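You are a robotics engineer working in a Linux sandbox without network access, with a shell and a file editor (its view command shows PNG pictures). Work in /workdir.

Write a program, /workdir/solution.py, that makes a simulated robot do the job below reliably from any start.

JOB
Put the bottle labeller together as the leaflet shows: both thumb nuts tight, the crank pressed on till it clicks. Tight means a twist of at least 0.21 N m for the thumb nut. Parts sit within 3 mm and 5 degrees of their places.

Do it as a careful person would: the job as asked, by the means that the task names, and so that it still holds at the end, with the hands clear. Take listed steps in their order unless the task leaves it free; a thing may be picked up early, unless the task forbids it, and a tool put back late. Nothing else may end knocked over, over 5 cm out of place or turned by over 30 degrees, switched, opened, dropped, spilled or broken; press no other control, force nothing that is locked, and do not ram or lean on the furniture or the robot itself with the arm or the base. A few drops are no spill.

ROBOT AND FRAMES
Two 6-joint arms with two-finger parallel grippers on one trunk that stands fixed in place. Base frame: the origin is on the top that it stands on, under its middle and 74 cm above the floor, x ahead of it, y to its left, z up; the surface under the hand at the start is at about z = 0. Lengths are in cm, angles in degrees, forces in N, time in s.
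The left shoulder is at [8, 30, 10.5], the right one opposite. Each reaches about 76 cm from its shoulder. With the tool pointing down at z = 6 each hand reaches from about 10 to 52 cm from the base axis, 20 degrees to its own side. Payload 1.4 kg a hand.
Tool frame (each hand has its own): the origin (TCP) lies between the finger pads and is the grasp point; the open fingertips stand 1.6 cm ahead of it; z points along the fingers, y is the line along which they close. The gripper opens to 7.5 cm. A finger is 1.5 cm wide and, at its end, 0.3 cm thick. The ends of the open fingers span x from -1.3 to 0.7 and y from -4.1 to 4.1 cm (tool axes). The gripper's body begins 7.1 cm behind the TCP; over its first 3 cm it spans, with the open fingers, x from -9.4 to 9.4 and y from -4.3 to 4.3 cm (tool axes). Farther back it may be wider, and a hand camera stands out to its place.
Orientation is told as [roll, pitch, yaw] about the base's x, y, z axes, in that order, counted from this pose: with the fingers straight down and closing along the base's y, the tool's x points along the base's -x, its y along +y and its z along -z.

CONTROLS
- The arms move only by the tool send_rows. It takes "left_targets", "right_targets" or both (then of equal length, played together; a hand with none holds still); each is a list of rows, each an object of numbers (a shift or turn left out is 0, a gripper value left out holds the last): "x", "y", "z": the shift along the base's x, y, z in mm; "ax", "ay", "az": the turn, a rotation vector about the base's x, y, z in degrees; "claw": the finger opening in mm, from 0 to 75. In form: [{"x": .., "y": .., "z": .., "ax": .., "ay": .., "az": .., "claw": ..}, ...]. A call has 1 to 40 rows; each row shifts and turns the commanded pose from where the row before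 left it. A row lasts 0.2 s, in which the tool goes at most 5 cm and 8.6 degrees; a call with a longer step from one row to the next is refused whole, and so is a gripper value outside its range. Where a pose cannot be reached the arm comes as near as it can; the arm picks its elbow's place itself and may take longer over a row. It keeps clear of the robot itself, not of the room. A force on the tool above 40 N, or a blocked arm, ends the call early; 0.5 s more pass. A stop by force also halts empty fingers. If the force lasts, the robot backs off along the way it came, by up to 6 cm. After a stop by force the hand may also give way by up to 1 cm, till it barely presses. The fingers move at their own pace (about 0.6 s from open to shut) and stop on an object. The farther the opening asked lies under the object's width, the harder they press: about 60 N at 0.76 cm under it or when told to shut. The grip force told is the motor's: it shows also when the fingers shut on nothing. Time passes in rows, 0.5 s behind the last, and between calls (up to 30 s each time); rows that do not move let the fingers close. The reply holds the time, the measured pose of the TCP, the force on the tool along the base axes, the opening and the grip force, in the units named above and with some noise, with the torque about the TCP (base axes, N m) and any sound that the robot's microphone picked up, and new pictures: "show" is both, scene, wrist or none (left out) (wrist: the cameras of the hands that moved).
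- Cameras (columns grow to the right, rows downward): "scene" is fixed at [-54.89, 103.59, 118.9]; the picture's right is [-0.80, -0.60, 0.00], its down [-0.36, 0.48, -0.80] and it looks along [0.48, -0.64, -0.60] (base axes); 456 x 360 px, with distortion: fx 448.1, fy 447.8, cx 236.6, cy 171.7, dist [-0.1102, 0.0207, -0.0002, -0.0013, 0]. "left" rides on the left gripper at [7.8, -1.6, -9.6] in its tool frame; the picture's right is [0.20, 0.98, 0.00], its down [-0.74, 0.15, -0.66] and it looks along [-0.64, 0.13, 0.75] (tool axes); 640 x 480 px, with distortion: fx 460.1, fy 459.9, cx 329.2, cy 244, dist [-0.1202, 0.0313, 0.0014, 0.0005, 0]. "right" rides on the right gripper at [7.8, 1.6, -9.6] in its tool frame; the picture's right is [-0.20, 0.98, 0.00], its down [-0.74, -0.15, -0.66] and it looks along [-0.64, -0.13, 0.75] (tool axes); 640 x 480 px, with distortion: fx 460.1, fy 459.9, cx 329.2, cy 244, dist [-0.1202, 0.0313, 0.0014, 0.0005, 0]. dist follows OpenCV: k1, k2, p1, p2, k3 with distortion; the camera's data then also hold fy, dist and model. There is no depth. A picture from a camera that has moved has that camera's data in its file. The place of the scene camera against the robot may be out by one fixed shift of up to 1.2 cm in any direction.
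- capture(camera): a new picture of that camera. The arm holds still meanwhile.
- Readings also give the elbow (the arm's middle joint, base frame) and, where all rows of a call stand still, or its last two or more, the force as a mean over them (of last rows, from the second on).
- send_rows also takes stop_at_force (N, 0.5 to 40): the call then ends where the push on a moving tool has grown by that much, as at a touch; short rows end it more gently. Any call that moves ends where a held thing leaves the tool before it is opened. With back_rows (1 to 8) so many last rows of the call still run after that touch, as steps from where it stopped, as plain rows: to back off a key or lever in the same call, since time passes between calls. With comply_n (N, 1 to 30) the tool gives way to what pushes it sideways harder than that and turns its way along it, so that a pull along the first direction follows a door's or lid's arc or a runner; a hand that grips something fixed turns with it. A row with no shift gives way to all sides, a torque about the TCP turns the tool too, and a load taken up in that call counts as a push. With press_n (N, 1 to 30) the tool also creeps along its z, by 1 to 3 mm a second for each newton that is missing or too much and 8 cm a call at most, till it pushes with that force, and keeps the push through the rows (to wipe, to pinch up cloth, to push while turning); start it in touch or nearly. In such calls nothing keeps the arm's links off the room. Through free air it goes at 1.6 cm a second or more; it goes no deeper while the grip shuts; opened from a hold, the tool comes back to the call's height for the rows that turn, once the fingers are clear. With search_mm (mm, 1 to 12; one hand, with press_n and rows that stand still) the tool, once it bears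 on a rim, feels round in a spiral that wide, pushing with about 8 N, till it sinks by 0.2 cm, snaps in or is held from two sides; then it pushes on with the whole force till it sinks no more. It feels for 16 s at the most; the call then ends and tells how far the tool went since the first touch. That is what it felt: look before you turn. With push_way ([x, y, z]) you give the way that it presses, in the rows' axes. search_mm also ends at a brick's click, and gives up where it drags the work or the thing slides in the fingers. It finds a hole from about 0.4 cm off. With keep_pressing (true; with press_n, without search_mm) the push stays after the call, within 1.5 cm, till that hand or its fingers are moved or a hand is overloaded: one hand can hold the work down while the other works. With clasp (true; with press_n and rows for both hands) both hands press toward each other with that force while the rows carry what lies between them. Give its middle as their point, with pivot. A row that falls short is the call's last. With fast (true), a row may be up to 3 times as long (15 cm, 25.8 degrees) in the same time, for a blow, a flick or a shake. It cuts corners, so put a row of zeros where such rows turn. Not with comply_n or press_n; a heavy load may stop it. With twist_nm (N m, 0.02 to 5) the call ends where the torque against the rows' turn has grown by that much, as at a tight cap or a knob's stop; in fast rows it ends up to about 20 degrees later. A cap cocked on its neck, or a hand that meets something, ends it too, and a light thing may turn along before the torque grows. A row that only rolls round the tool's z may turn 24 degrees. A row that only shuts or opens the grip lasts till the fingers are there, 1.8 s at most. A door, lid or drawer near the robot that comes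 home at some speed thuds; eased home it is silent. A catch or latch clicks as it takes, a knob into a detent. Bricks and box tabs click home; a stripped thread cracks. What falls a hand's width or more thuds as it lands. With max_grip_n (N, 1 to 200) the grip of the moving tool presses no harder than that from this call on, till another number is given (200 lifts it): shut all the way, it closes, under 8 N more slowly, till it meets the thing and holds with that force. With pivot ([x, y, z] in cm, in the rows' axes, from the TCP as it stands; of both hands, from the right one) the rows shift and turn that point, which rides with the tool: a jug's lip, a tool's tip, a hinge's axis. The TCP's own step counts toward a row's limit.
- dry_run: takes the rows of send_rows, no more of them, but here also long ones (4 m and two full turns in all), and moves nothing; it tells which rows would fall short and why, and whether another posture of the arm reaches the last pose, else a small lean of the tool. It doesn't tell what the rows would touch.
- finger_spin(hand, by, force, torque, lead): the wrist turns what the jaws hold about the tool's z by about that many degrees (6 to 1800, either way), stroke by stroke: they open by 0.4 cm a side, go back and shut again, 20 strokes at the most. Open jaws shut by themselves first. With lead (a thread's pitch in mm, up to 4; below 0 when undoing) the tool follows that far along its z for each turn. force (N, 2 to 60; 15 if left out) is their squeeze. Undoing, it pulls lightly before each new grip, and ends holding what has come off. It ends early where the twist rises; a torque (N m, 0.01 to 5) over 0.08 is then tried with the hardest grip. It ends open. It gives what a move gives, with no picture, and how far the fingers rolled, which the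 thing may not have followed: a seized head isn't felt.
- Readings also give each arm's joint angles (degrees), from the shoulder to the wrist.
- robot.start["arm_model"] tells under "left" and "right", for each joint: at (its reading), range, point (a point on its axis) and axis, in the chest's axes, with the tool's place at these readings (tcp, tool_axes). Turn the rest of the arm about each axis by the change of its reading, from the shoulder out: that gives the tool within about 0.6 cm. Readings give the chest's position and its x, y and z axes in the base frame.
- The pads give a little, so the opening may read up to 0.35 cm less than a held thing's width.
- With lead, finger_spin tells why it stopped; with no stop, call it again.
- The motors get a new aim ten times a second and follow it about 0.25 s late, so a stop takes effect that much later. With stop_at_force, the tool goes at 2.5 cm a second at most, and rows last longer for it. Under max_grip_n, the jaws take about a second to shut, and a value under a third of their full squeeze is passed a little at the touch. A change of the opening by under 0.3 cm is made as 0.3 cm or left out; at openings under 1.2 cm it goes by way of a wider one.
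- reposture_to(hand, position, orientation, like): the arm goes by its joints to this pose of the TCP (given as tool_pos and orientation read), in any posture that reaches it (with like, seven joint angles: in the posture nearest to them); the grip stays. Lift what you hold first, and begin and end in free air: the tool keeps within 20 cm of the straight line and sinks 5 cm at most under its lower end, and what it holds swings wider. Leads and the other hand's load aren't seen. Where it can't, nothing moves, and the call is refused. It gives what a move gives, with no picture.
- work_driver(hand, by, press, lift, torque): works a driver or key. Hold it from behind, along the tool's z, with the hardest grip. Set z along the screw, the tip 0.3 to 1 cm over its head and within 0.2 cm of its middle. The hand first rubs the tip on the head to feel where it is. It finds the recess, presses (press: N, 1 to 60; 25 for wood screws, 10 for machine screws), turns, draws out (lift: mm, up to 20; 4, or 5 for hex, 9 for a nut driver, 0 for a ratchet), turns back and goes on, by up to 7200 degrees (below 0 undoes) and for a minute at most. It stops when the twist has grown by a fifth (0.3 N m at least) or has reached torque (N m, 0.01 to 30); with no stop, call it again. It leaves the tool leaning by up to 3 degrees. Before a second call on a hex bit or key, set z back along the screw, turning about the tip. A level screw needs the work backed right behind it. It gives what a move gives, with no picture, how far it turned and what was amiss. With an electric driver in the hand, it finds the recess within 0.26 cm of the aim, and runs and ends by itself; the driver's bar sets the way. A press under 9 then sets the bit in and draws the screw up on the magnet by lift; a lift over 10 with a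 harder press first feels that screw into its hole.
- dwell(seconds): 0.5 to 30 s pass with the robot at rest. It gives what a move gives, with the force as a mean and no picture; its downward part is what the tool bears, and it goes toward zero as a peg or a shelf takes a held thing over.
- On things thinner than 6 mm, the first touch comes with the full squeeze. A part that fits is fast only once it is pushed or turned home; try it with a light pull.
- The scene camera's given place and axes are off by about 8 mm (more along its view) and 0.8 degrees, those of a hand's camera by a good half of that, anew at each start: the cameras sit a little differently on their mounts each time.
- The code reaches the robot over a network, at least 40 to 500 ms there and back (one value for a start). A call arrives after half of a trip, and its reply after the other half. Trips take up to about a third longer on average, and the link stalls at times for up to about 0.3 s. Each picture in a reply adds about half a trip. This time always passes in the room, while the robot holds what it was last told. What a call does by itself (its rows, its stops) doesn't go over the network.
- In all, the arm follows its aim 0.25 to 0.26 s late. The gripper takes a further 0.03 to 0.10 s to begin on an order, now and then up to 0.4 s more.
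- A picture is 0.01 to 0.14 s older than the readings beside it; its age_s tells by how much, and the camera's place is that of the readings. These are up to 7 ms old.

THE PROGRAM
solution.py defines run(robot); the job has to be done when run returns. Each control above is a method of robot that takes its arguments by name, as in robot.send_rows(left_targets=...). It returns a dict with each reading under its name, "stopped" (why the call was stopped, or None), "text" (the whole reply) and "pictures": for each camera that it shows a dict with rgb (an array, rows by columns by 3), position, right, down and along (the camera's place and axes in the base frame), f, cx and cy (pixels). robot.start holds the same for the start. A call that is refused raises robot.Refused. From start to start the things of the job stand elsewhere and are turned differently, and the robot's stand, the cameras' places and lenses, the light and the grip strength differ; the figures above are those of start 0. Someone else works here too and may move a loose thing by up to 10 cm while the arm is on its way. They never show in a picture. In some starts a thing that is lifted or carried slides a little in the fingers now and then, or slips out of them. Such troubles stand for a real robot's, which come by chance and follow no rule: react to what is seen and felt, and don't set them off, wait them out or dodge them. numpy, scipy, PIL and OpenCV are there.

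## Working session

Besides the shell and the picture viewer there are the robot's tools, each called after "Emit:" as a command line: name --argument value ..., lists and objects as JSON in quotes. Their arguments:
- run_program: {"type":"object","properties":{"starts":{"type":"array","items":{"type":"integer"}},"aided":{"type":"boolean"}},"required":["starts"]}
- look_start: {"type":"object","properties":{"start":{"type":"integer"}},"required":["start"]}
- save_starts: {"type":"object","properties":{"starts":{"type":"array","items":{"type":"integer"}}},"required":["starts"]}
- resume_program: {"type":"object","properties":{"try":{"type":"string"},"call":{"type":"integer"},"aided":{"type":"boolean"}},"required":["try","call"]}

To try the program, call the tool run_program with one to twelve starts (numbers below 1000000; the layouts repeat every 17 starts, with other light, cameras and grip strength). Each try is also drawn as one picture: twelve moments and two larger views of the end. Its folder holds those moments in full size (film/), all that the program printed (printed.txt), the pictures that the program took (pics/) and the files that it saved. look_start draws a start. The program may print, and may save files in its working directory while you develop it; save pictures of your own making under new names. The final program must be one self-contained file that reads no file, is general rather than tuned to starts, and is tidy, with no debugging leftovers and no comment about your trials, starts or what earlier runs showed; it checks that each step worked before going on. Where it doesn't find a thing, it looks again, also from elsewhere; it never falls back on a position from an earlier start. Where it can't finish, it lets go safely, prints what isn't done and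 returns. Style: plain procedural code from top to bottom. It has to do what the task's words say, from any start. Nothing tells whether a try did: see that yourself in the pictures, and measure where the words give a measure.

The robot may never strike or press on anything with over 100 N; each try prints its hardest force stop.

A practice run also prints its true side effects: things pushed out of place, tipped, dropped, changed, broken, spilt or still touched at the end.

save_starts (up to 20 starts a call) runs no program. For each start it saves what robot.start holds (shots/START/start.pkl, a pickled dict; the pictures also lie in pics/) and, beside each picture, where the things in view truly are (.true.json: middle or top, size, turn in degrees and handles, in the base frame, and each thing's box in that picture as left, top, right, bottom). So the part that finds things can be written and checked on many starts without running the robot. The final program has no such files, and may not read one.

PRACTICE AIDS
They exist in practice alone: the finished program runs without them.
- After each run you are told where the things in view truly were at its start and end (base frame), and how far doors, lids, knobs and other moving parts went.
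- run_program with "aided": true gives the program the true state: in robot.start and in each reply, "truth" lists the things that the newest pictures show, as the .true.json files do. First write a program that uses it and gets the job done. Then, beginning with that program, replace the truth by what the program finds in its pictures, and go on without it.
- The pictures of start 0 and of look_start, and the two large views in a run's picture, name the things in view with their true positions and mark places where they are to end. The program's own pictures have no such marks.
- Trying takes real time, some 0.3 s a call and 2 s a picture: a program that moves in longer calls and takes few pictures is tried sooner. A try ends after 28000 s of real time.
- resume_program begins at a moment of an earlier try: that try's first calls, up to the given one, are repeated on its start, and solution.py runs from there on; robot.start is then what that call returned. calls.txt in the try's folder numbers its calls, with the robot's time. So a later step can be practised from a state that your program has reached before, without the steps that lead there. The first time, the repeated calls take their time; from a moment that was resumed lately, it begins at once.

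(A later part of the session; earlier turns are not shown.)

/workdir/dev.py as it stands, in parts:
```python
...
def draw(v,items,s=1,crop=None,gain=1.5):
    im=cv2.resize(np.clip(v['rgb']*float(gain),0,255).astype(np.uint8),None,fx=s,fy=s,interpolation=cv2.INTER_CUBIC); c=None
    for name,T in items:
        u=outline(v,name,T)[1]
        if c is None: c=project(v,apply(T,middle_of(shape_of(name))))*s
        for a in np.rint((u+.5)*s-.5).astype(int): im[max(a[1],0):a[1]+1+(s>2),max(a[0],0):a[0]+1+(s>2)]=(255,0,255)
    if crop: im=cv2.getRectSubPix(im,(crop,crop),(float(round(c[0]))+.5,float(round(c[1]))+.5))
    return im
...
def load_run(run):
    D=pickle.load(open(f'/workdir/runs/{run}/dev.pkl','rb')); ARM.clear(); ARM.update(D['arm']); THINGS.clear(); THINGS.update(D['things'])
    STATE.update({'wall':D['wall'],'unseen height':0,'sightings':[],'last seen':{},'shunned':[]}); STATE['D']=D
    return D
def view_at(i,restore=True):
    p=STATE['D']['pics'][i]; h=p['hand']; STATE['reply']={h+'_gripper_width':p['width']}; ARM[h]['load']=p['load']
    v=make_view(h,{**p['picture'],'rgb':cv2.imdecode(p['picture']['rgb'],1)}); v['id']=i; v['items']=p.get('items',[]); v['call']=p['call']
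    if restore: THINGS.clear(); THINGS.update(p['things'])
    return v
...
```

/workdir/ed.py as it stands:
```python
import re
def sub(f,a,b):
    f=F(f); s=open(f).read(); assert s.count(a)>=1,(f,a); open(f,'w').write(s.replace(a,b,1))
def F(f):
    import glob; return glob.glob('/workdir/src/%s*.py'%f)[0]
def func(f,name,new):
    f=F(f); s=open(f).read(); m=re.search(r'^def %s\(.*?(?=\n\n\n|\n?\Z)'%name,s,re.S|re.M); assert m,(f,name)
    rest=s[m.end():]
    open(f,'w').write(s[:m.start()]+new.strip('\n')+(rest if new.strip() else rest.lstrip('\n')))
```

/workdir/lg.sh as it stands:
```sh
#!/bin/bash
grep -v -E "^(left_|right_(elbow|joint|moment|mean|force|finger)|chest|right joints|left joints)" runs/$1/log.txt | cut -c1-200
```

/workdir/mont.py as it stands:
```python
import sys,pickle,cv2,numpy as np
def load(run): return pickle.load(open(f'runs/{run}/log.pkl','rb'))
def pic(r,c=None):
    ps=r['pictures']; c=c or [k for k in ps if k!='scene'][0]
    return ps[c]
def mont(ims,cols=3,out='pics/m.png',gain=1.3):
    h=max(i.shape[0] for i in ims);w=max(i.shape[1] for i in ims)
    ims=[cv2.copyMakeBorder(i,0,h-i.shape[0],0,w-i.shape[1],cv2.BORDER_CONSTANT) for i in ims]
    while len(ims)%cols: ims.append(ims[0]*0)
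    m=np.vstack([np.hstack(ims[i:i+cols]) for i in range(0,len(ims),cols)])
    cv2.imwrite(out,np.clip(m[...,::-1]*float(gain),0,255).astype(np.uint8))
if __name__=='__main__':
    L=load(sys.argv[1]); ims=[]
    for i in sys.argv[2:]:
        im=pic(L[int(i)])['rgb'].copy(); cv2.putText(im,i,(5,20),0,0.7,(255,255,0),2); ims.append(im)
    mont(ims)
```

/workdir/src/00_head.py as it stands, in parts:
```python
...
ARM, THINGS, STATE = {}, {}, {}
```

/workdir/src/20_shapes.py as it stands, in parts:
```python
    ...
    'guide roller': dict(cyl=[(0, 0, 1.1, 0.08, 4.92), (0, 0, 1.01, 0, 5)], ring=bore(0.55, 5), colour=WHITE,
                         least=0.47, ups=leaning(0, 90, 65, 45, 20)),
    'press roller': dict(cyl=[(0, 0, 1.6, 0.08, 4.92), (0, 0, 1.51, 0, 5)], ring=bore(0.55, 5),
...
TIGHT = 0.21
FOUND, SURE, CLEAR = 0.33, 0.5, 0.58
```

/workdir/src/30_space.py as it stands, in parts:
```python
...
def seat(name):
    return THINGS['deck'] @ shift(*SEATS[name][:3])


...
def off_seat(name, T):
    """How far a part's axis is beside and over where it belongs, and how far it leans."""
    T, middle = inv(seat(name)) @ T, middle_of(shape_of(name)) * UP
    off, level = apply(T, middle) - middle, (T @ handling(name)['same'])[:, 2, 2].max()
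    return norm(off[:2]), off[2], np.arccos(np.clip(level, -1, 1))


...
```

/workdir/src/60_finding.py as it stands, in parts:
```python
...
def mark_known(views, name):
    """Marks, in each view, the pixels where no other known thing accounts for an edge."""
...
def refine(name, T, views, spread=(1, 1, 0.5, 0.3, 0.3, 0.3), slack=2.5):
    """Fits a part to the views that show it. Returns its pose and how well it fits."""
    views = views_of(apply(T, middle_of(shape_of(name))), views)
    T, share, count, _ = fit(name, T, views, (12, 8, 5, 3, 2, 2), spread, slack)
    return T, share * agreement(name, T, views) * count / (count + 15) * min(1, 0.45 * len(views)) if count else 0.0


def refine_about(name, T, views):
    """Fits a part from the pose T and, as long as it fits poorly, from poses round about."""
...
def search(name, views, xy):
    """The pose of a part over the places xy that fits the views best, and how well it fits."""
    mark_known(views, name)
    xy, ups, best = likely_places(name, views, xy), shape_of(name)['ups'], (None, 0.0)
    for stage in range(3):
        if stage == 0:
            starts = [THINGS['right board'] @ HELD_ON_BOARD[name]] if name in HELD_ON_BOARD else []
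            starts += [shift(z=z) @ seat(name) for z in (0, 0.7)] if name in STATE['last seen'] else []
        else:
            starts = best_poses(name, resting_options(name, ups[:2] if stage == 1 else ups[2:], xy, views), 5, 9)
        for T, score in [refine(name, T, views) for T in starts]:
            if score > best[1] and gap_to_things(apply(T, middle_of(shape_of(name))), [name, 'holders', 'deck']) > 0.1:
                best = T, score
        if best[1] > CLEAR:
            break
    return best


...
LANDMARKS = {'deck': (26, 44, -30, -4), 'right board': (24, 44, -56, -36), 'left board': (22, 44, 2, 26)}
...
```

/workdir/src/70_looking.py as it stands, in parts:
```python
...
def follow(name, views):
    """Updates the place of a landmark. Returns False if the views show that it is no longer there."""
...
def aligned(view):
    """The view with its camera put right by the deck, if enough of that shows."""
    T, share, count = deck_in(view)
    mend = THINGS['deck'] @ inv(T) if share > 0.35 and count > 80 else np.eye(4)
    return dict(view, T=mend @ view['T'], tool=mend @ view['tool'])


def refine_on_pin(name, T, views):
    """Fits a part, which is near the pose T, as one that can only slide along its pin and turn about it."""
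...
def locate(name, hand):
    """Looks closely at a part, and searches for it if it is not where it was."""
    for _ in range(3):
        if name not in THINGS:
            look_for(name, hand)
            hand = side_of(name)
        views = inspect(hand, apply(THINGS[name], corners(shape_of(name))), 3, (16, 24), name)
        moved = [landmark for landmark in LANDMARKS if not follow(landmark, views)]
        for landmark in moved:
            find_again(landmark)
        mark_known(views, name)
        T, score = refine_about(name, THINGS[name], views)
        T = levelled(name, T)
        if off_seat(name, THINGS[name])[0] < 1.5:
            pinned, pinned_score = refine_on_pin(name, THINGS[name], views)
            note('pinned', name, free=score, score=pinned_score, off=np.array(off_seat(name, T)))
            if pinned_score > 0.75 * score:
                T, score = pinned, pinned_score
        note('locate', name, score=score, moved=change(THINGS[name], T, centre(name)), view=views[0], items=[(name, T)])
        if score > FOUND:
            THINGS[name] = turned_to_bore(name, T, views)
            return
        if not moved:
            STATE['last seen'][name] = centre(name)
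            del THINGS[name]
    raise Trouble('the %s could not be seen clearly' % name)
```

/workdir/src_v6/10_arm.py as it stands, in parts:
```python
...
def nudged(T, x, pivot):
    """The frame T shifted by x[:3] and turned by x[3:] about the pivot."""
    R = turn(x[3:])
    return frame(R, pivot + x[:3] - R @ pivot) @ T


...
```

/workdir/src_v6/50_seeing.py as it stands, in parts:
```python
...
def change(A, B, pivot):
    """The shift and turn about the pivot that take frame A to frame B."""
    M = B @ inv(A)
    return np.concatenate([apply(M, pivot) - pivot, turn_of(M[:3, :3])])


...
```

View /workdir/pics/m.png

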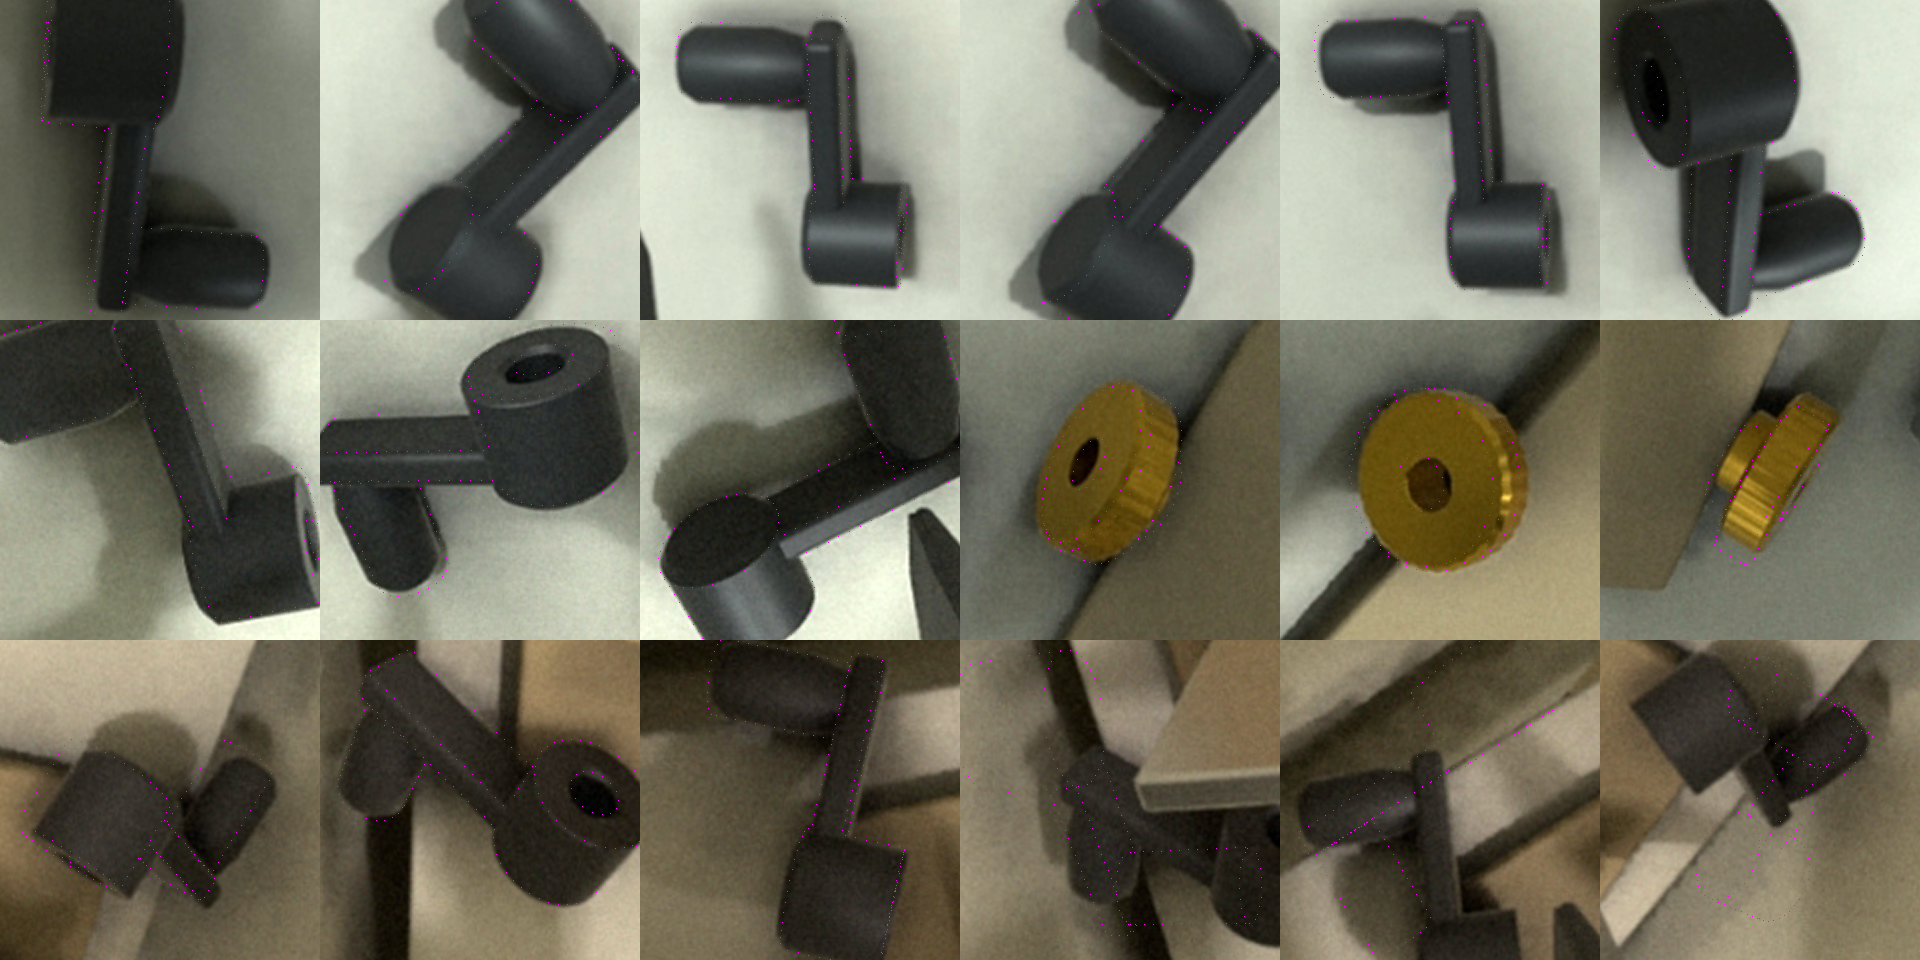

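```bash
cd /workdir && cat > t60.py <<'EOF'
from dev import *
import sys,re,time,glob
for f in sorted(glob.glob('runs/01[79]_*/log.txt')):
    run=f.split('/')[1]; out=[]
    for l in open(f):
        m=re.search(r' locate (.*?) score=(\S+).*pic(\d+)',l)
        if m and float(m.group(2))<0.52:
            name,i=m.group(1),int(m.group(3)); D=load_run(run); STATE['last seen']={}
            views=[view_at(i+d) for d in range(3)]
            if name not in THINGS: continue
            for L in LANDMARKS: follow(L,views)
            mark_known(views,name); T,s=refine_about(name,THINGS[name],views)
            if s<0.52: out.append('%s@%d %s>%.2f%s'%(name,i,m.group(2),s,'P' if off_seat(name,T)[0]<1.5 else ''))
    print(run,out)
EOF
python t60.py; cat t37.py
```

```text
017_start307 []
017_start308 []
017_start309 ['label reel@40 0.11>0.15', 'guide roller 2@116 0.30>0.00', 'guide roller 2@126 0.29>0.26P', 'guide roller 2@136 0.36>0.40', 'guide roller 2@147 0.29>0.15', 'guide roller 2@157 0.32>0.09', 'guide roller 2@167 0.40>0.12', 'guide roller 2@170 0.45>0.02', 'guide roller 2@173 0.35>0.03', 'guide roller 2@176 0.38>0.08']
017_start310 []
017_start311 []
017_start312 []
017_start314 []
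017_start315 ['label reel@43 0.47>0.50', 'reel cover@56 0.13>0.21', 'reel cover@95 0.18>0.26']
017_start316 ['thumb nut 1@59 0.30>0.28']
017_start317 ['label reel@36 0.08>0.11', 'thumb nut 1@74 0.51>0.50P', 'guide roller 2@90 0.23>0.23', 'guide roller 2@104 0.14>0.18', 'guide roller 2@118 0.16>0.17', 'guide roller 2@132 0.15>0.22', 'crank@219 0.27>0.39']
019_start408 ['crank@27 0.29>0.33', 'crank@182 0.11>0.22']
019_start411 []
019_start412 []
019_start415 ['winding spool@153 0.03>0.07']
019_start417 []
019_start418 ['thumb nut 2@129 0.45>0.51']
019_start420 ['label reel@40 0.07>0.11']
019_start422 []
019_start423 ['press roller@97 0.08>0.23']
019_start424 []
from t35 import *
for i in range(int(sys.argv[1]),len(glob.glob('eps/*')),2):
    e,V=episode(i); t=time.process_time(); out=[]
    def rep(name,T,s,ref):
        c=None if T is None else apply(T,middle_of(shape_of(name)))
        return '%s %.2f%s'%(name[:1]+name.split()[-1][:2],s,'' if c is None else ' %.1f'%norm(c-ref) if ref is not None and norm(c-ref)<3 else ' @%s'%c.round().tolist())
    if e['kind']=='survey':
        old={n:centre(n) for n in SEATS if n in THINGS}
        for n in SEATS: THINGS.pop(n,None)
        for name in sorted(SEATS, key=lambda part: ('guide' in part, 'crank' in part)):
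            hand=side_of(name); T,s=search(name,[v for v in V if v['hand']==hand],grid(*SIDES[hand]))
            if s>FOUND: THINGS[name]=T
            ref=min((c for n,c in old.items() if n[:5]==name[:5]),key=lambda c:norm(c-centre(name)) if name in THINGS else 0)
            out.append(rep(name,T,s,ref))
        out.append('| none:'); old=THINGS.pop('guide roller 2'); THINGS['guide roller 21']=old
        T,s=search('guide roller 2',[v for v in V if v['hand']=='right'],grid(*SIDES['right'])); out.append(rep('guide roller 2',T,s,None))
    else:
        name=e['name']; STATE['last seen'][name]=0; at=np.array([float(x) for x in e['at'].strip('[]').split()])
        x,y=at[:2]; T,s=search(name,V,grid(max(x - 13, 8), min(x + 13, 58), max(y - 13, -68), min(y + 13, 38))); out.append(rep(name,T,s,at)+' was %.2f after %s'%(e['score'],e['after']))
    print(i,e['run'][-3:],'%.0fs'%(time.process_time()-t),'; '.join(out),flush=True)
```

```bash
cd /workdir && cat > /tmp/e1.py <<'EOF'
from ed import *
sub('20',"FOUND, SURE, CLEAR = 0.33, 0.5, 0.58","FOUND, SEEN, SURE, CLEAR = 0.33, 0.42, 0.5, 0.58")
sub('70',"""        if score > FOUND:
            THINGS[name] = turned""","""        if score > SEEN:
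            THINGS[name] = turned""")
sub('60',"""        if best[1] > CLEAR:
            break
    return best
""","""        if best[1] > CLEAR:
            break
    return refine_about(name, best[0], views) if best[1] > 0.25 else best
""")
EOF
python /tmp/e1.py; (python t37.py 0 > /tmp/b0.txt & python t37.py 1 > /tmp/b1.txt; wait); cat /tmp/b0.txt /tmp/b1.txt | sort -n | cut -c1-260;  ./lg.sh 019_start415 | grep -E "follow deck| mount |trouble" | awk '$0 ~ /mount|trouble/ || 1' | cut -c1-120 | head -70
```

```text
0 102 65s rpl 0.71 0.1; lre 0.77 0.0; rco 0.78 0.0; t1 0.62 0.3; pro 0.70 0.0; bba 0.65 0.0; t2 0.66 0.3; ppl 0.64 0.0; wsp 0.71 0.1; ccr 0.59 0.7; g1 0.65 0.1; g2 0.60 0.2; | none:; g2 0.43 @[54.0, -61.0, 2.0]
1 102 2s rpl 0.74 1.1 was 0.75 after 0.71
2 102 3s t2 0.61 0.7 was 0.68 after 0.4
3 102 4s ccr 0.65 2.8 was 0.65 after 0.58
4 104 50s rpl 0.71 0.0; lre 0.78 0.0; rco 0.78 0.1; t1 0.76 0.1; pro 0.79 0.1; bba 0.73 0.0; t2 0.70 0.1; ppl 0.71 0.0; wsp 0.74 0.0; ccr 0.69 0.0; g1 0.67 0.2; g2 0.67 0.1; | none:; g2 0.38 @[54.0, -61.0, 1.0]
5 104 2s rpl 0.75 1.1 was 0.76 after 0.74
6 104 4s bba 0.79 0.4 was 0.79 after 0.64
7 107 56s rpl 0.80 0.0; lre 0.79 0.0; rco 0.77 0.0; t1 0.71 0.1; pro 0.72 0.1; bba 0.69 0.0; t2 0.69 0.1; ppl 0.58 0.0; wsp 0.66 0.0; ccr 0.61 0.1; g1 0.62 0.1; g2 0.59 0.2; | none:; g2 0.48 @[42.0, -64.0, 2.0]
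8 109 56s rpl 0.77 0.0; lre 0.64 0.0; rco 0.72 0.0; t1 0.65 0.1; pro 0.78 0.1; bba 0.71 0.0; t2 0.61 0.1; ppl 0.66 0.0; wsp 0.73 0.0; ccr 0.67 0.0; g1 0.65 0.2; g2 0.77 0.1; | none:; g2 0.41 @[42.0, -58.0, 1.0]
9 109 2s pro 0.81 2.5 was 0.84 after 0.7
10 111 50s rpl 0.79 0.0; lre 0.78 0.0; rco 0.80 0.0; t1 0.73 0.1; pro 0.71 0.1; bba 0.66 0.0; t2 0.70 0.0; ppl 0.63 0.1; wsp 0.69 0.0; ccr 0.67 0.0; g1 0.66 0.1; g2 0.65 0.0; | none:; g2 0.44 @[33.0, -61.0, 0.0]
11 115 49s rpl 0.77 0.0; lre 0.84 0.0; rco 0.80 0.0; t1 0.73 0.1; pro 0.79 0.1; bba 0.72 0.1; t2 0.72 0.1; ppl 0.62 0.0; wsp 0.69 0.0; ccr 0.71 0.0; g1 0.76 0.1; g2 0.70 0.2; | none:; g2 0.40 @[44.0, -64.0, 2.0]
12 115 2s rco 0.81 1.1 was 0.82 after 0.76
13 307 67s rpl 0.78 0.0; lre 0.73 0.0; rco 0.79 0.0; t1 0.68 0.0; pro 0.67 0.1; bba 0.62 0.1; t2 0.65 0.1; ppl 0.61 0.0; wsp 0.68 0.0; ccr 0.67 0.0; g1 0.63 0.1; g2 0.60 0.1; | none:; g2 0.38 @[32.0, -61.0, 1.0]
14 307 4s bba 0.62 0.4 was 0.61 after 0.72
15 308 48s rpl 0.62 0.2; lre 0.74 0.0; rco 0.76 0.0; t1 0.66 0.0; pro 0.77 0.1; bba 0.72 0.0; t2 0.61 0.1; ppl 0.69 0.0; wsp 0.74 0.0; ccr 0.68 0.0; g1 0.68 0.1; g2 0.66 0.1; | none:; g2 0.36 @[41.0, -61.0, 1.0]
16 309 61s rpl 0.79 0.1; lre 0.80 0.0; rco 0.80 0.0; t1 0.73 0.1; pro 0.70 0.1; bba 0.67 0.0; t2 0.69 0.1; ppl 0.62 0.1; wsp 0.68 0.0; ccr 0.69 0.2; g1 0.60 @[46.0, -55.0, 3.0]; g2 0.69 0.1; | none:; g2 0.44 @[32.0, -61.0, 1.0]
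17 309 2s lre 0.81 2.2 was 0.81 after 0.74
18 309 3s g1 0.60 2.6 was 0.71 after 0.59
19 309 5s g2 0.35 @[30.0, -23.0, 4.0] was 0.55 after 0.29
20 309 10s g2 0.35 @[30.0, -26.0, 2.0] was 0.51 after 0.36
21 309 9s g2 0.39 @[55.0, -29.0, 0.0] was 0.44 after 0.29
22 309 9s g2 0.31 @[38.0, -9.0, 3.0] was 0.49 after 0.4
23 310 53s rpl 0.67 0.0; lre 0.76 0.0; rco 0.80 0.0; t1 0.73 0.1; pro 0.68 0.1; bba 0.67 0.1; t2 0.70 0.1; ppl 0.60 0.0; wsp 0.69 0.0; ccr 0.62 0.0; g1 0.68 0.0; g2 0.68 0.1; | none:; g2 0.44 @[37.0, -30.0, 1.0]
24 310 2s t1 0.69 0.8 was 0.76 after 0.67
25 310 10s g1 0.55 2.5 was 0.57 after 0.56
26 311 47s rpl 0.75 0.0; lre 0.71 0.0; rco 0.74 0.0; t1 0.68 0.0; pro 0.75 0.1; bba 0.74 0.1; t2 0.63 0.0; ppl 0.59 0.1; wsp 0.70 0.0; ccr 0.64 0.0; g1 0.63 0.2; g2 0.65 0.2; | none:; g2 0.48 @[37.0, -64.0, 2.0]
27 312 49s rpl 0.71 0.0; lre 0.78 0.0; rco 0.79 0.0; t1 0.67 0.1; pro 0.73 0.0; bba 0.68 0.0; t2 0.63 0.1; ppl 0.63 0.0; wsp 0.71 0.0; ccr 0.64 0.2; g1 0.62 0.1; g2 0.60 0.1; | none:; g2 0.42 @[31.0, -63.0, 2.0]
28 314 55s rpl 0.73 0.0; lre 0.67 0.0; rco 0.72 0.0; t1 0.67 0.0; pro 0.73 0.0; bba 0.66 0.0; t2 0.61 0.1; ppl 0.62 0.0; wsp 0.65 0.0; ccr 0.66 0.1; g1 0.59 0.1; g2 0.65 0.1; | none:; g2 0.38 @[45.0, -59.0, 1.0]
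29 314 2s pro 0.64 2.5 was 0.67 after 0.63
30 316 63s rpl 0.76 0.0; lre 0.66 0.0; rco 0.72 0.0; t1 0.67 0.0; pro 0.68 0.2; bba 0.67 0.0; t2 0.63 0.0; ppl 0.61 0.0; wsp 0.65 0.0; ccr 0.62 0.1; g1 0.61 0.1; g2 0.71 0.1; | none:; g2 0.34 @[54.0, -62.0, 2.0]
31 316 1s t1 0.59 0.8 was 0.67 after 0.62
32 316 1s t1 0.63 0.7 was 0.67 after 0.6
33 316 10s g2 0.53 2.6 was 0.59 after 0.55
34 316 2s t2 0.60 0.6 was 0.64 after 0.55
35 317 57s rpl 0.66 0.0; lre 0.76 0.0; rco 0.73 0.0; t1 0.70 0.1; pro 0.72 0.1; bba 0.74 0.1; t2 0.64 0.0; ppl 0.73 0.0; wsp 0.67 0.0; ccr 0.62 @[43.0, -49.0, 2.0]; g1 0.70 0.0; g2 0.67 0.2; | none:; g2 0.36 @[37.0, -63.0, 2.0]
36 317 2s lre 0.70 2.1 was 0.74 after 0.77
37 317 3s g2 0.68 2.5 was 0.70 after 0.66
38 317 2s g2 0.68 2.5 was 0.70 after 0.73
39 317 3s g2 0.71 2.5 was 0.70 after 0.62
40 317 2s g2 0.71 2.5 was 0.73 after 0.6
41 317 4s ccr 0.69 2.8 was 0.68 after 0.57
  57    147 mount reel plate real=355.68
 113    269 follow deck share=0.54 count=988 moved=[2.1 -0.2 0.4 0.0 -0.0 0.2]
 113    269 mount label reel real=443.23
 119    286 follow deck share=0.64 count=506 moved=[-0.1 0.5 0.1 0.0 -0.0 0.2]
 168    373 follow deck share=0.65 count=833 moved=[-2.8 -0.8 0.0 0.0 0.0 -0.4]
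 168    373 mount reel cover real=525.58
 216    470 follow deck share=0.59 count=681 moved=[2.7 1.3 -0.1 -0.0 -0.0 0.4]
 216    470 mount thumb nut 1 real=599.78
 222    486 follow deck share=0.45 count=226 moved=[-0.5 2.4 0.6 -0.0 0.0 -0.5]
 262    556 follow deck share=0.65 count=827 moved=[-1.5 -3.6 0.5 0.0 0.0 0.2]
 374    876 follow deck share=0.70 count=571 moved=[0.3 -0.7 -1.0 0.0 -0.0 -0.3]
 374    876 mount guide roller 1 real=992.02
 427    973 follow deck share=0.63 count=1099 moved=[-0.7 -0.5 0.1 -0.0 0.0 0.1]
 427    973 mount guide roller 2 real=1060.02
 433    993 follow deck share=0.61 count=833 moved=[0.5 0.9 0.6 -0.0 0.0 0.2]
 513   1132 follow deck share=0.53 count=1183 moved=[-1.2 0.4 -1.1 0.0 0.0 -1.7]
 513   1132 mount press roller real=1202.73
 566   1229 follow deck share=0.60 count=1031 moved=[0.2 -0.2 0.6 0.0 0.0 -0.3]
 566   1229 mount bridge bar real=1252.30
 614   1324 follow deck share=0.61 count=948 moved=[-1.0 -0.9 -0.6 0.0 0.0 0.1]
 614   1324 mount thumb nut 2 real=1289.72
 652   1417 follow deck share=0.49 count=358 moved=[-0.6 -0.1 0.5 0.0 0.0 -0.2]
 666   1442 trouble  text=the right hand was stopped on its way | stopped in row 5 (right hand): the held thing left the
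 670   1449 mount thumb nut 2 real=1344.85
 697   1535 follow deck share=0.49 count=364 moved=[0.7 0.9 -0.3 0.0 -0.0 0.1]
 732   1658 follow deck share=0.44 count=452 moved=[0.4 -0.7 0.0 0.0 0.0 -0.1]
 765   1752 follow deck share=0.53 count=353 moved=[1.0 -1.2 0.3 -0.0 0.0 0.2]
 803   1833 follow deck share=0.64 count=1001 moved=[-1.8 2.0 0.1 -0.0 0.0 -0.3]
 916   2141 follow deck share=0.59 count=1049 moved=[0.5 1.0 -0.9 -0.0 0.0 0.6]
 916   2141 mount peel plate real=1815.64
 961   2223 follow deck share=0.61 count=811 moved=[0.0 -1.3 1.1 -0.0 0.0 -0.2]
 961   2223 mount winding spool real=1854.86
 967   2238 follow deck share=0.76 count=403 moved=[0.7 -0.8 0.4 0.0 0.0 -0.1]
 987   2283 follow deck share=0.70 count=209 moved=[-0.7 -0.3 0.6 -0.0 0.0 -0.1]
1034   2359 follow deck share=0.65 count=595 moved=[-0.6 0.2 -0.4 -0.0 0.0 -0.0]
1034   2359 mount crank real=1924.90
1040   2378 follow deck share=0.66 count=183 moved=[0.4 0.4 0.1 -0.0 0.0 0.1]
1082   2454 follow deck share=0.63 count=336 moved=[0.4 0.4 -0.5 -0.0 0.0 0.1]
1117   2512 follow deck share=0.67 count=363 moved=[-0.3 -0.5 0.3 -0.0 -0.0 -0.0]
```

```bash
cd /workdir && python - <<'EOF'
from ed import *
sub('20','least=0.47','least=0.5')
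EOF
./lg.sh 019_start415 | awk '$1>=427 && $1<=513' | grep -v -E " (over) " | cut -c1-170;  ./lg.sh 019_start418 | awk '$1>=925 && $1<=1060' | grep -v -E " (over|follow) " | cut -c1-170
```

```text
 427    973 follow deck share=0.63 count=1099 moved=[-0.7 -0.5 0.1 -0.0 0.0 0.1]
 427    973 follow right board share=0.64 count=203 moved=[-1.7 -1.8 0.3 -0.0 0.0 -0.3]
 427    973 pinned guide roller 1 free=0.66 score=0.66 off=[0.01 0.08 0.00]
 427    973 locate guide roller 1 score=0.66 moved=[0.2 -0.2 -0.4 -0.1 -0.1 -0.0] pic73
 427    973 check guide roller 1 beside=0.02 over=0.02 lean=0.19
 427    973 mount guide roller 2 real=1060.02
 433    993 follow deck share=0.61 count=833 moved=[0.5 0.9 0.6 -0.0 0.0 0.2]
 433    993 follow right board share=0.64 count=319 moved=[-0.7 -0.2 0.1 0.0 0.0 -0.3]
 433    993 locate guide roller 2 score=0.76 moved=[-0.6 -0.0 -0.6 0.3 -0.5 1.2] pic76
 433    993 check guide roller 2 beside=11.09 over=-2.03 lean=64.44
 433    993 plan guide roller 2 hand=right final=True costs=[1.09 2.76 1.09] tilts=[12.44 52.00] at=[31.16 -29.26 2.17]
 438   1002 approach guide roller 2 score=0.66 moved=[0.5 0.8 -0.8 -0.0 0.0 -0.1] pic79
 445   1012 closed guide roller 2 width=2.07 off=[0.02 -0.00 -0.06] force=45.50
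 450   1023 load guide roller 2 share=0.65 count=83 all=[0.65 0.25 0.51 0.46 0.25 0.36 0.53 0.53] moved=[-1.3 0.3 0.3 0.0 1.0 0.0] pic80
 450   1023 deck deck share=0.50 count=269 moved=[-0.8 0.7 -0.1 0.1 -0.0 -0.1] pic80
 453   1026 load guide roller 2 share=0.65 count=82 all=[0.65 0.44 0.50 0.40 0.32 0.43 0.58 0.56] moved=[-0.3 0.1 0.4 -0.1 0.0 -0.1] pic81
 453   1026 deck deck share=0.53 count=259 moved=[-0.4 0.4 -0.2 0.1 0.0 -0.1] pic81
 458   1032 lower  height=6.35 sag=0.09 miss=[-0.6 -0.3 -63.5 -0.2 0.8 -0.0] force=[-0.20 0.10 1.20]
 459   1033 lower  height=6.03 sag=0.07 miss=[-0.8 -0.2 -60.3 -0.2 0.9 0.0] force=[-0.50 -1.10 -0.80]
 460   1034 lower  height=5.68 sag=0.02 miss=[-0.7 -0.2 -56.8 -0.2 0.9 0.0] force=[-0.40 -0.20 1.20]
 461   1036 lower  height=5.12 sag=0.06 miss=[-0.8 -0.4 -51.2 -0.2 0.9 0.0] force=[-0.50 -0.10 0.30]
 462   1037 lower  height=4.47 sag=0.01 miss=[-1.0 -0.2 -44.7 -0.2 0.8 0.1] force=[0.60 -0.90 0.10]
 463   1038 lower  height=3.94 sag=0.08 miss=[-1.4 -0.1 -39.4 -0.1 1.2 0.0] force=[0.10 1.10 0.80]
 464   1039 lower  height=3.27 sag=0.01 miss=[-1.4 0.1 -32.7 -0.2 1.0 0.1] force=[0.00 0.00 0.00]
 465   1040 lower  height=2.68 sag=0.02 miss=[-1.4 0.1 -26.8 -0.1 1.1 0.1] force=[0.30 -0.30 -0.10]
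 466   1042 lower  height=2.16 sag=0.10 miss=[-1.6 0.5 -21.6 -0.1 1.0 0.1] force=[0.40 -0.20 0.70]
 467   1043 lower  height=1.50 sag=0.04 miss=[-1.6 0.1 -15.0 -0.2 0.9 0.1] force=[1.50 -2.00 0.70]
 468   1044 lower  height=0.92 sag=0.06 miss=[-1.7 0.1 -9.2 -0.1 1.0 0.1] force=[-0.30 -1.00 1.20]
 469   1045 lower  height=0.55 sag=0.29 miss=[-2.1 0.2 -5.5 -0.1 1.0 0.2] force=[0.00 -0.70 3.90]
 470   1046 lower  height=0.54 sag=0.58 miss=[-2.5 0.1 -5.4 -0.2 1.2 0.2] force=[-1.60 -2.00 6.70]
 471   1050 wiggle  radius=0.25 went=[-1.9 0.3 -0.1 1.2 1.6 -1.5] force=[-2.20 -2.60 4.20]
 472   1055 wiggle  radius=0.30 went=[-0.2 0.1 -0.3 0.0 0.1 0.5] force=[-2.90 -3.20 4.20]
 473   1060 wiggle  radius=0.45 went=[-0.5 0.5 0.0 0.2 0.1 -0.0] force=[-2.30 -2.30 4.30]
 474   1065 wiggle  radius=0.60 went=[-0.5 -0.4 -0.6 -0.1 -0.1 0.2] force=[-0.80 -3.70 4.30]
 475   1071 wiggle  radius=0.45 went=[-0.7 1.9 1.4 0.4 -0.2 0.3] force=[-0.50 -4.10 3.60]
 481   1080 load guide roller 2 share=0.63 count=78 all=[0.53 0.35 0.63 0.49 0.34 0.36 0.45 0.41] moved=[-4.2 -0.0 2.6 0.0 -0.9 0.0] pic82
 481   1080 deck deck share=0.32 count=282 moved=[-1.5 -0.1 0.2 -0.0 0.0 -0.0] pic82
 484   1082 load guide roller 2 share=0.63 count=78 all=[0.63 0.52 0.48 0.38 0.32 0.40 0.63 0.60] moved=[-0.0 -0.1 -0.1 0.0 -0.1 0.1] pic83
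 484   1082 deck deck share=0.33 count=270 moved=[-2.1 -0.5 0.3 0.0 -0.1 -0.2] pic83
 490   1089 lower  height=6.34 sag=0.21 miss=[-0.2 -0.7 -63.4 -0.2 0.3 -0.1] force=[0.10 0.00 0.90]
 491   1090 lower  height=6.07 sag=0.24 miss=[-0.5 -1.3 -60.7 -0.4 0.3 -0.2] force=[-0.40 0.40 1.20]
 492   1092 lower  height=5.76 sag=0.23 miss=[-0.5 -1.0 -57.6 -0.4 0.3 -0.1] force=[0.80 0.30 0.70]
 493   1093 lower  height=5.16 sag=0.23 miss=[-0.7 -1.2 -51.6 -0.5 0.2 -0.1] force=[-0.70 -0.50 -0.40]
 494   1094 lower  height=4.54 sag=0.21 miss=[-0.6 -1.4 -45.4 -0.5 0.4 -0.2] force=[0.10 -0.30 0.50]
 495   1095 lower  height=4.00 sag=0.27 miss=[-0.5 -1.1 -40.0 -0.4 0.6 -0.1] force=[0.40 0.50 1.00]
 496   1096 lower  height=3.35 sag=0.22 miss=[-1.0 -1.3 -33.5 -0.5 0.4 -0.1] force=[0.50 -0.50 0.50]
 497   1098 lower  height=2.79 sag=0.26 miss=[-0.8 -1.1 -27.9 -0.5 0.3 -0.1] force=[-1.20 0.20 0.10]
 498   1099 lower  height=2.18 sag=0.25 miss=[-0.7 -1.1 -21.8 -0.5 0.4 -0.1] force=[1.50 0.40 0.80]
 499   1100 lower  height=1.59 sag=0.26 miss=[-1.3 -1.0 -15.9 -0.5 0.3 -0.1] force=[-0.10 0.90 0.50]
 500   1101 lower  height=0.91 sag=0.18 miss=[-1.1 -1.3 -9.1 -0.5 0.3 -0.1] force=[-0.20 0.00 1.00]
 501   1103 lower  height=0.39 sag=0.26 miss=[-1.0 -1.5 -3.9 -0.5 0.2 -0.2] force=[-0.20 0.00 -1.10]
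 502   1104 lower  height=0.06 sag=0.23 miss=[-1.3 -1.2 -0.6 -0.5 0.3 -0.1] force=[-1.00 -0.10 1.20]
 503   1105 lower  height=0.03 sag=0.50 miss=[-1.6 -1.4 -0.3 -0.6 0.4 -0.1] force=[-0.40 -1.90 3.00]
 513   1132 follow deck share=0.53 count=1183 moved=[-1.2 0.4 -1.1 0.0 0.0 -1.7]
 513   1132 pinned guide roller 2 free=0.68 score=0.68 off=[0.07 0.09 0.00]
 513   1132 locate guide roller 2 score=0.68 moved=[0.9 -1.0 -0.4 -0.5 0.5 -0.0] pic84
 513   1132 check guide roller 2 beside=0.03 over=0.02 lean=0.12
 513   1132 mount press roller real=1202.73
 925   2113 lower  height=0.75 sag=0.13 miss=[0.2 0.6 -7.5 0.0 0.3 0.2] force=[0.20 -0.30 -0.20]
 926   2114 lower  height=0.28 sag=0.25 miss=[0.1 -0.1 -2.8 0.0 0.4 0.1] force=[-0.10 -0.40 -0.10]
 927   2116 lower  height=0.04 sag=0.32 miss=[-0.1 0.5 -0.4 0.0 0.2 0.1] force=[0.10 -0.20 3.40]
 937   2135 pinned peel plate free=0.43 score=0.36 off=[0.10 0.06 0.00]
 937   2135 locate peel plate score=0.36 moved=[-0.3 -0.4 2.8 0.0 0.1 -1.9] pic153
 937   2135 check peel plate beside=0.01 over=0.41 lean=0.04
 937   2135 plan peel plate hand=right final=True costs=[0.22 0.21 0.25] tilts=[12.04 12.00] at=[36.38 -26.31 4.91]
 942   2145 approach peel plate score=0.37 moved=[-0.3 -0.7 -0.2 0.0 0.0 0.1] pic156
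 949   2156 closed peel plate width=0.43 off=[-0.03 -0.00 -0.08] force=58.60
 954   2161 load peel plate share=0.67 count=91 all=[0.67 0.55 0.65 0.58 0.46 0.61 0.59 0.49] moved=[0.4 0.4 0.5 0.0 -0.2 -0.1] pic157
 954   2161 deck deck share=0.63 count=250 moved=[0.5 0.8 -0.1 -0.1 0.1 0.2] pic157
 957   2164 load peel plate share=0.66 count=92 all=[0.66 0.64 0.63 0.58 0.52 0.60 0.58 0.48] moved=[0.3 -0.0 0.1 0.2 0.3 -0.0] pic158
 957   2164 deck deck share=0.59 count=255 moved=[0.4 1.0 -0.1 -0.0 0.0 0.1] pic158
 962   2170 lower  height=1.63 sag=0.28 miss=[0.1 -0.4 -16.3 -0.0 0.1 0.1] force=[2.00 0.30 3.00]
 963   2171 lower  height=1.60 sag=0.55 miss=[0.0 -0.1 -16.0 -0.1 0.3 0.0] force=[0.90 0.40 4.60]
 964   2175 wiggle  radius=0.25 went=[0.8 0.4 -0.5 -0.0 -0.6 -0.5] force=[0.60 0.10 2.00]
 965   2176 lower  height=1.53 sag=0.78 miss=[-0.8 -0.1 -15.3 -0.1 0.9 0.5] force=[0.10 0.10 5.30]
 965   2176 hop peel plate lead=-0.15 hop=[-0.15 0.02 0.00] height=0.13
 973   2185 lower  height=1.97 sag=0.19 miss=[-3.6 -0.2 -19.7 -0.0 0.5 0.2] force=[0.50 0.00 0.90]
 974   2187 lower  height=1.76 sag=0.28 miss=[-2.9 -0.5 -17.6 -0.0 0.4 0.2] force=[-0.50 -0.10 -0.10]
 975   2188 lower  height=1.59 sag=0.41 miss=[-3.4 -0.1 -15.9 -0.0 0.5 0.2] force=[1.00 0.20 1.90]
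 976   2189 lower  height=1.57 sag=0.69 miss=[-3.4 -0.2 -15.7 -0.0 0.5 0.2] force=[0.80 0.20 5.30]
 977   2193 wiggle  radius=0.25 went=[0.5 0.4 0.1 0.2 -0.3 0.0] force=[1.30 0.10 4.30]
 977   2193 hop peel plate lead=-0.15 hop=[-0.26 0.04 0.00] height=0.17
 987   2204 lower  height=1.58 sag=0.04 miss=[-0.4 -0.2 -15.8 0.3 0.0 -0.1] force=[1.30 0.20 0.10]
 988   2205 lower  height=1.38 sag=0.13 miss=[-1.0 -0.2 -13.8 0.3 0.2 -0.1] force=[-0.30 0.50 0.10]
 989   2207 lower  height=1.15 sag=0.20 miss=[-1.0 -0.3 -11.5 0.3 0.3 -0.1] force=[-1.00 -0.20 -0.60]
 990   2208 lower  height=0.67 sag=0.32 miss=[-0.9 -0.5 -6.7 0.3 0.4 -0.2] force=[0.00 -0.50 0.40]
 991   2209 lower  height=0.34 sag=0.59 miss=[-1.4 -0.8 -3.4 0.3 0.5 -0.2] force=[0.70 -0.90 2.90]
 992   2210 lower  height=0.33 sag=0.88 miss=[-1.4 -0.8 -3.3 0.3 0.5 -0.2] force=[1.00 -0.80 5.20]
 993   2214 wiggle  radius=0.25 went=[0.0 -0.6 -0.1 -0.1 -0.4 -0.6] force=[0.30 -1.00 5.50]
 994   2218 wiggle  radius=0.30 went=[-0.0 0.5 -0.1 0.3 0.0 0.4] force=[-0.90 -2.20 5.10]
 995   2222 wiggle  radius=0.45 went=[0.1 -0.0 -0.1 -0.0 0.2 -0.1] force=[-1.20 -0.20 5.90]
 996   2226 wiggle  radius=0.60 went=[0.1 0.0 0.1 0.3 0.2 -0.0] force=[1.80 0.70 5.90]
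 997   2230 wiggle  radius=0.45 went=[0.2 0.0 0.1 -0.3 -0.4 0.1] force=[0.60 -0.10 5.90]
1003   2237 load peel plate share=0.63 count=92 all=[0.63 0.58 0.61 0.56 0.42 0.59 0.53 0.51] moved=[0.4 -0.1 -0.1 0.0 0.5 0.1] pic159
1003   2237 deck deck share=0.60 count=255 moved=[0.4 -0.6 0.2 0.1 0.1 -0.0] pic159
1006   2240 load peel plate share=0.69 count=93 all=[0.69 0.69 0.64 0.57 0.48 0.59 0.57 0.46] moved=[0.4 0.0 0.0 0.0 0.4 -0.1] pic160
1006   2240 deck deck share=0.58 count=256 moved=[0.8 -0.2 0.5 0.0 0.1 0.2] pic160
1010   2245 lower  height=1.57 sag=0.16 miss=[-0.7 0.3 -15.7 0.0 -0.0 0.2] force=[1.90 0.80 1.30]
1011   2246 lower  height=1.55 sag=0.44 miss=[-0.7 0.4 -15.5 0.0 -0.0 0.2] force=[1.10 1.30 3.40]
1012   2247 lower  height=1.51 sag=0.70 miss=[-0.7 0.3 -15.1 -0.1 0.3 0.2] force=[1.60 0.40 5.30]
1013   2251 wiggle  radius=0.25 went=[0.9 1.0 -0.3 0.6 -0.6 -0.3] force=[-0.70 0.60 3.40]
1014   2252 lower  height=1.46 sag=0.95 miss=[-1.6 -0.9 -14.6 -0.7 0.9 0.4] force=[-0.80 -0.80 5.20]
1014   2252 hop peel plate lead=-0.09 hop=[-0.09 0.01 0.00] height=0.06
1025   2265 lower  height=1.56 sag=0.11 miss=[0.4 0.2 -15.6 0.1 0.2 -0.1] force=[0.80 -0.30 3.90]
1026   2266 lower  height=1.56 sag=0.41 miss=[0.4 0.3 -15.6 0.1 0.4 -0.1] force=[-0.40 -0.40 5.50]
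1027   2270 wiggle  radius=0.25 went=[0.1 0.3 -0.1 0.1 -0.0 -0.5] force=[0.30 -1.00 5.90]
1028   2271 lower  height=1.54 sag=0.69 miss=[0.3 -0.0 -15.4 0.0 0.4 0.4] force=[-0.10 0.10 7.00]
1028   2271 hop peel plate lead=-0.09 hop=[-0.25 0.03 0.00] height=0.14
1037   2282 lower  height=1.60 sag=0.17 miss=[-1.3 -0.2 -16.0 0.0 0.2 0.0] force=[0.60 0.10 0.40]
1038   2283 lower  height=1.27 sag=0.13 miss=[-0.2 -0.6 -12.7 -0.2 0.1 -0.0] force=[1.30 -0.20 0.20]
1039   2284 lower  height=1.05 sag=0.21 miss=[-0.4 -0.4 -10.5 -0.2 0.1 -0.0] force=[-0.30 0.90 0.00]
1040   2285 lower  height=0.39 sag=0.16 miss=[-0.1 -0.8 -3.9 -0.2 -0.0 -0.2] force=[0.90 0.70 -0.40]
1041   2286 lower  height=0.26 sag=0.32 miss=[-0.6 -0.4 -2.6 -0.2 0.1 -0.2] force=[0.20 -0.10 2.10]
1042   2287 lower  height=0.25 sag=0.61 miss=[-0.6 -0.4 -2.5 -0.2 0.1 -0.2] force=[0.10 -0.30 4.30]
1043   2291 wiggle  radius=0.25 went=[-0.3 1.3 0.2 0.2 -0.3 -0.1] force=[0.30 -0.20 4.70]
1044   2295 wiggle  radius=0.30 went=[0.1 0.0 -0.1 0.2 0.1 -0.1] force=[1.10 0.90 3.60]
1045   2300 wiggle  radius=0.45 went=[0.1 0.3 -0.0 0.1 -0.0 -0.1] force=[0.90 0.10 6.10]
1046   2304 wiggle  radius=0.60 went=[0.0 -0.1 -0.1 -0.0 0.1 -0.0] force=[-0.60 -0.10 5.10]
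1056   2326 pinned peel plate free=0.51 score=0.58 off=[0.14 0.33 0.00]
1056   2326 locate peel plate score=0.58 moved=[1.1 -1.7 -3.2 -0.6 0.0 -0.5] pic161
1056   2326 check peel plate beside=0.02 over=-0.01 lean=0.06
1056   2326 mount winding spool real=1882.00
```

```bash
cd /workdir && cat > t62.py <<'EOF'
from dev import *
import sys,re,glob
ims=[];name='peel plate'
for f in sorted(glob.glob('runs/01[79]_*/log.txt')):
    run=f.split('/')[1]
    for l in open(f):
        m=re.search(r' locate peel plate score=(\S+).*pic(\d+)',l)
        if m:
            i=int(m.group(2)); D=load_run(run); views=[view_at(i+d) for d in range(3)]
            if off_seat(name,THINGS[name])[0]>1.5: continue
            for L in LANDMARKS: follow(L,views)
            mark_known(views,name); P,ps=refine_on_pin(name,THINGS[name],views); al=[aligned(v) for v in views]
            c=[refine(name,seat(name)@nudged(np.eye(4),np.r_[0,0,0,np.radians(a),0,0],np.array([0,0,.7])),al,(0.05,0.05,0.1,0.03,0.03,0.03),1.5) for a in (-8,-6,-4,-2,0,2,4,6,8)]
            T,s=max(c,key=lambda x:x[1]); x=change(np.eye(4),inv(seat(name))@T,np.array([0,0,2.8]))*[10,10,10,57.3,57.3,57.3]
            print(run[9:],i,'pinned %.2f over %.2f'%(ps,off_seat(name,P)[1]),'lean fit %.2f'%s,x.round(1))
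            if (run[9:],i) in (('418',153),('424',148)): ims+=[draw(v,[(name,T)],2,420,1.6) for v in al]
mont(ims,3,gain=1)
EOF
python t62.py
```

```text
307 145 pinned 0.59 over -0.01 lean fit 0.61 [ 0.2  0.5  0.2 -0.9  0.5  0.2]
308 137 pinned 0.63 over 0.00 lean fit 0.65 [0.1 0.4 0.  0.2 0.6 0.7]
311 131 pinned 0.59 over 0.03 lean fit 0.63 [ 0.4  0.5  0.7  0.7 -0.2 -0.2]
312 124 pinned 0.54 over 0.25 lean fit 0.58 [ 0.4 -0.   0.4 -0.9 -0.3 -0.1]
314 147 pinned 0.42 over -0.03 lean fit 0.57 [ 0.  -1.5 -0.1  5.5 -0.7  0.1]
317 200 pinned 0.54 over 0.09 lean fit 0.55 [-0.   0.1  0.9  0.4  0.5  0.4]
408 165 pinned 0.60 over -0.00 lean fit 0.61 [ 0.2  0.2 -0.1  0.4 -0.   0.5]
411 122 pinned 0.62 over 0.08 lean fit 0.63 [-0.8  0.5  0.8  0.4  0.3 -0.1]
412 127 pinned 0.63 over 0.04 lean fit 0.65 [-0.4 -0.4 -0.3  0.2  0.2 -0.5]
415 150 pinned 0.68 over 0.00 lean fit 0.70 [-0.2  0.8 -0.2  0.   0.5  0.5]
417 132 pinned 0.69 over 0.06 lean fit 0.69 [ 0.1  0.1  0.6 -0.3  0.7 -0.2]
418 153 pinned 0.37 over 0.40 lean fit 0.68 [ 0.2 -1.1  0.1  3.8  0.3  0.9]
418 161 pinned 0.59 over -0.01 lean fit 0.59 [-0.   0.4 -0.3 -0.9  0.8  0.7]
420 136 pinned 0.62 over 0.02 lean fit 0.63 [ 0.1  0.7  0.   0.  -0.6 -0.2]
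422 142 pinned 0.65 over -0.01 lean fit 0.67 [ 0.   0.1 -0.   0.6 -0.4  0.2]
423 153 pinned 0.54 over 0.03 lean fit 0.59 [ 0.2  0.7  0.2 -0.1 -0.  -0.2]
424 148 pinned 0.50 over -0.19 lean fit 0.67 [ 0.2 -1.6  0.2  5.9  0.2  0.1]
```

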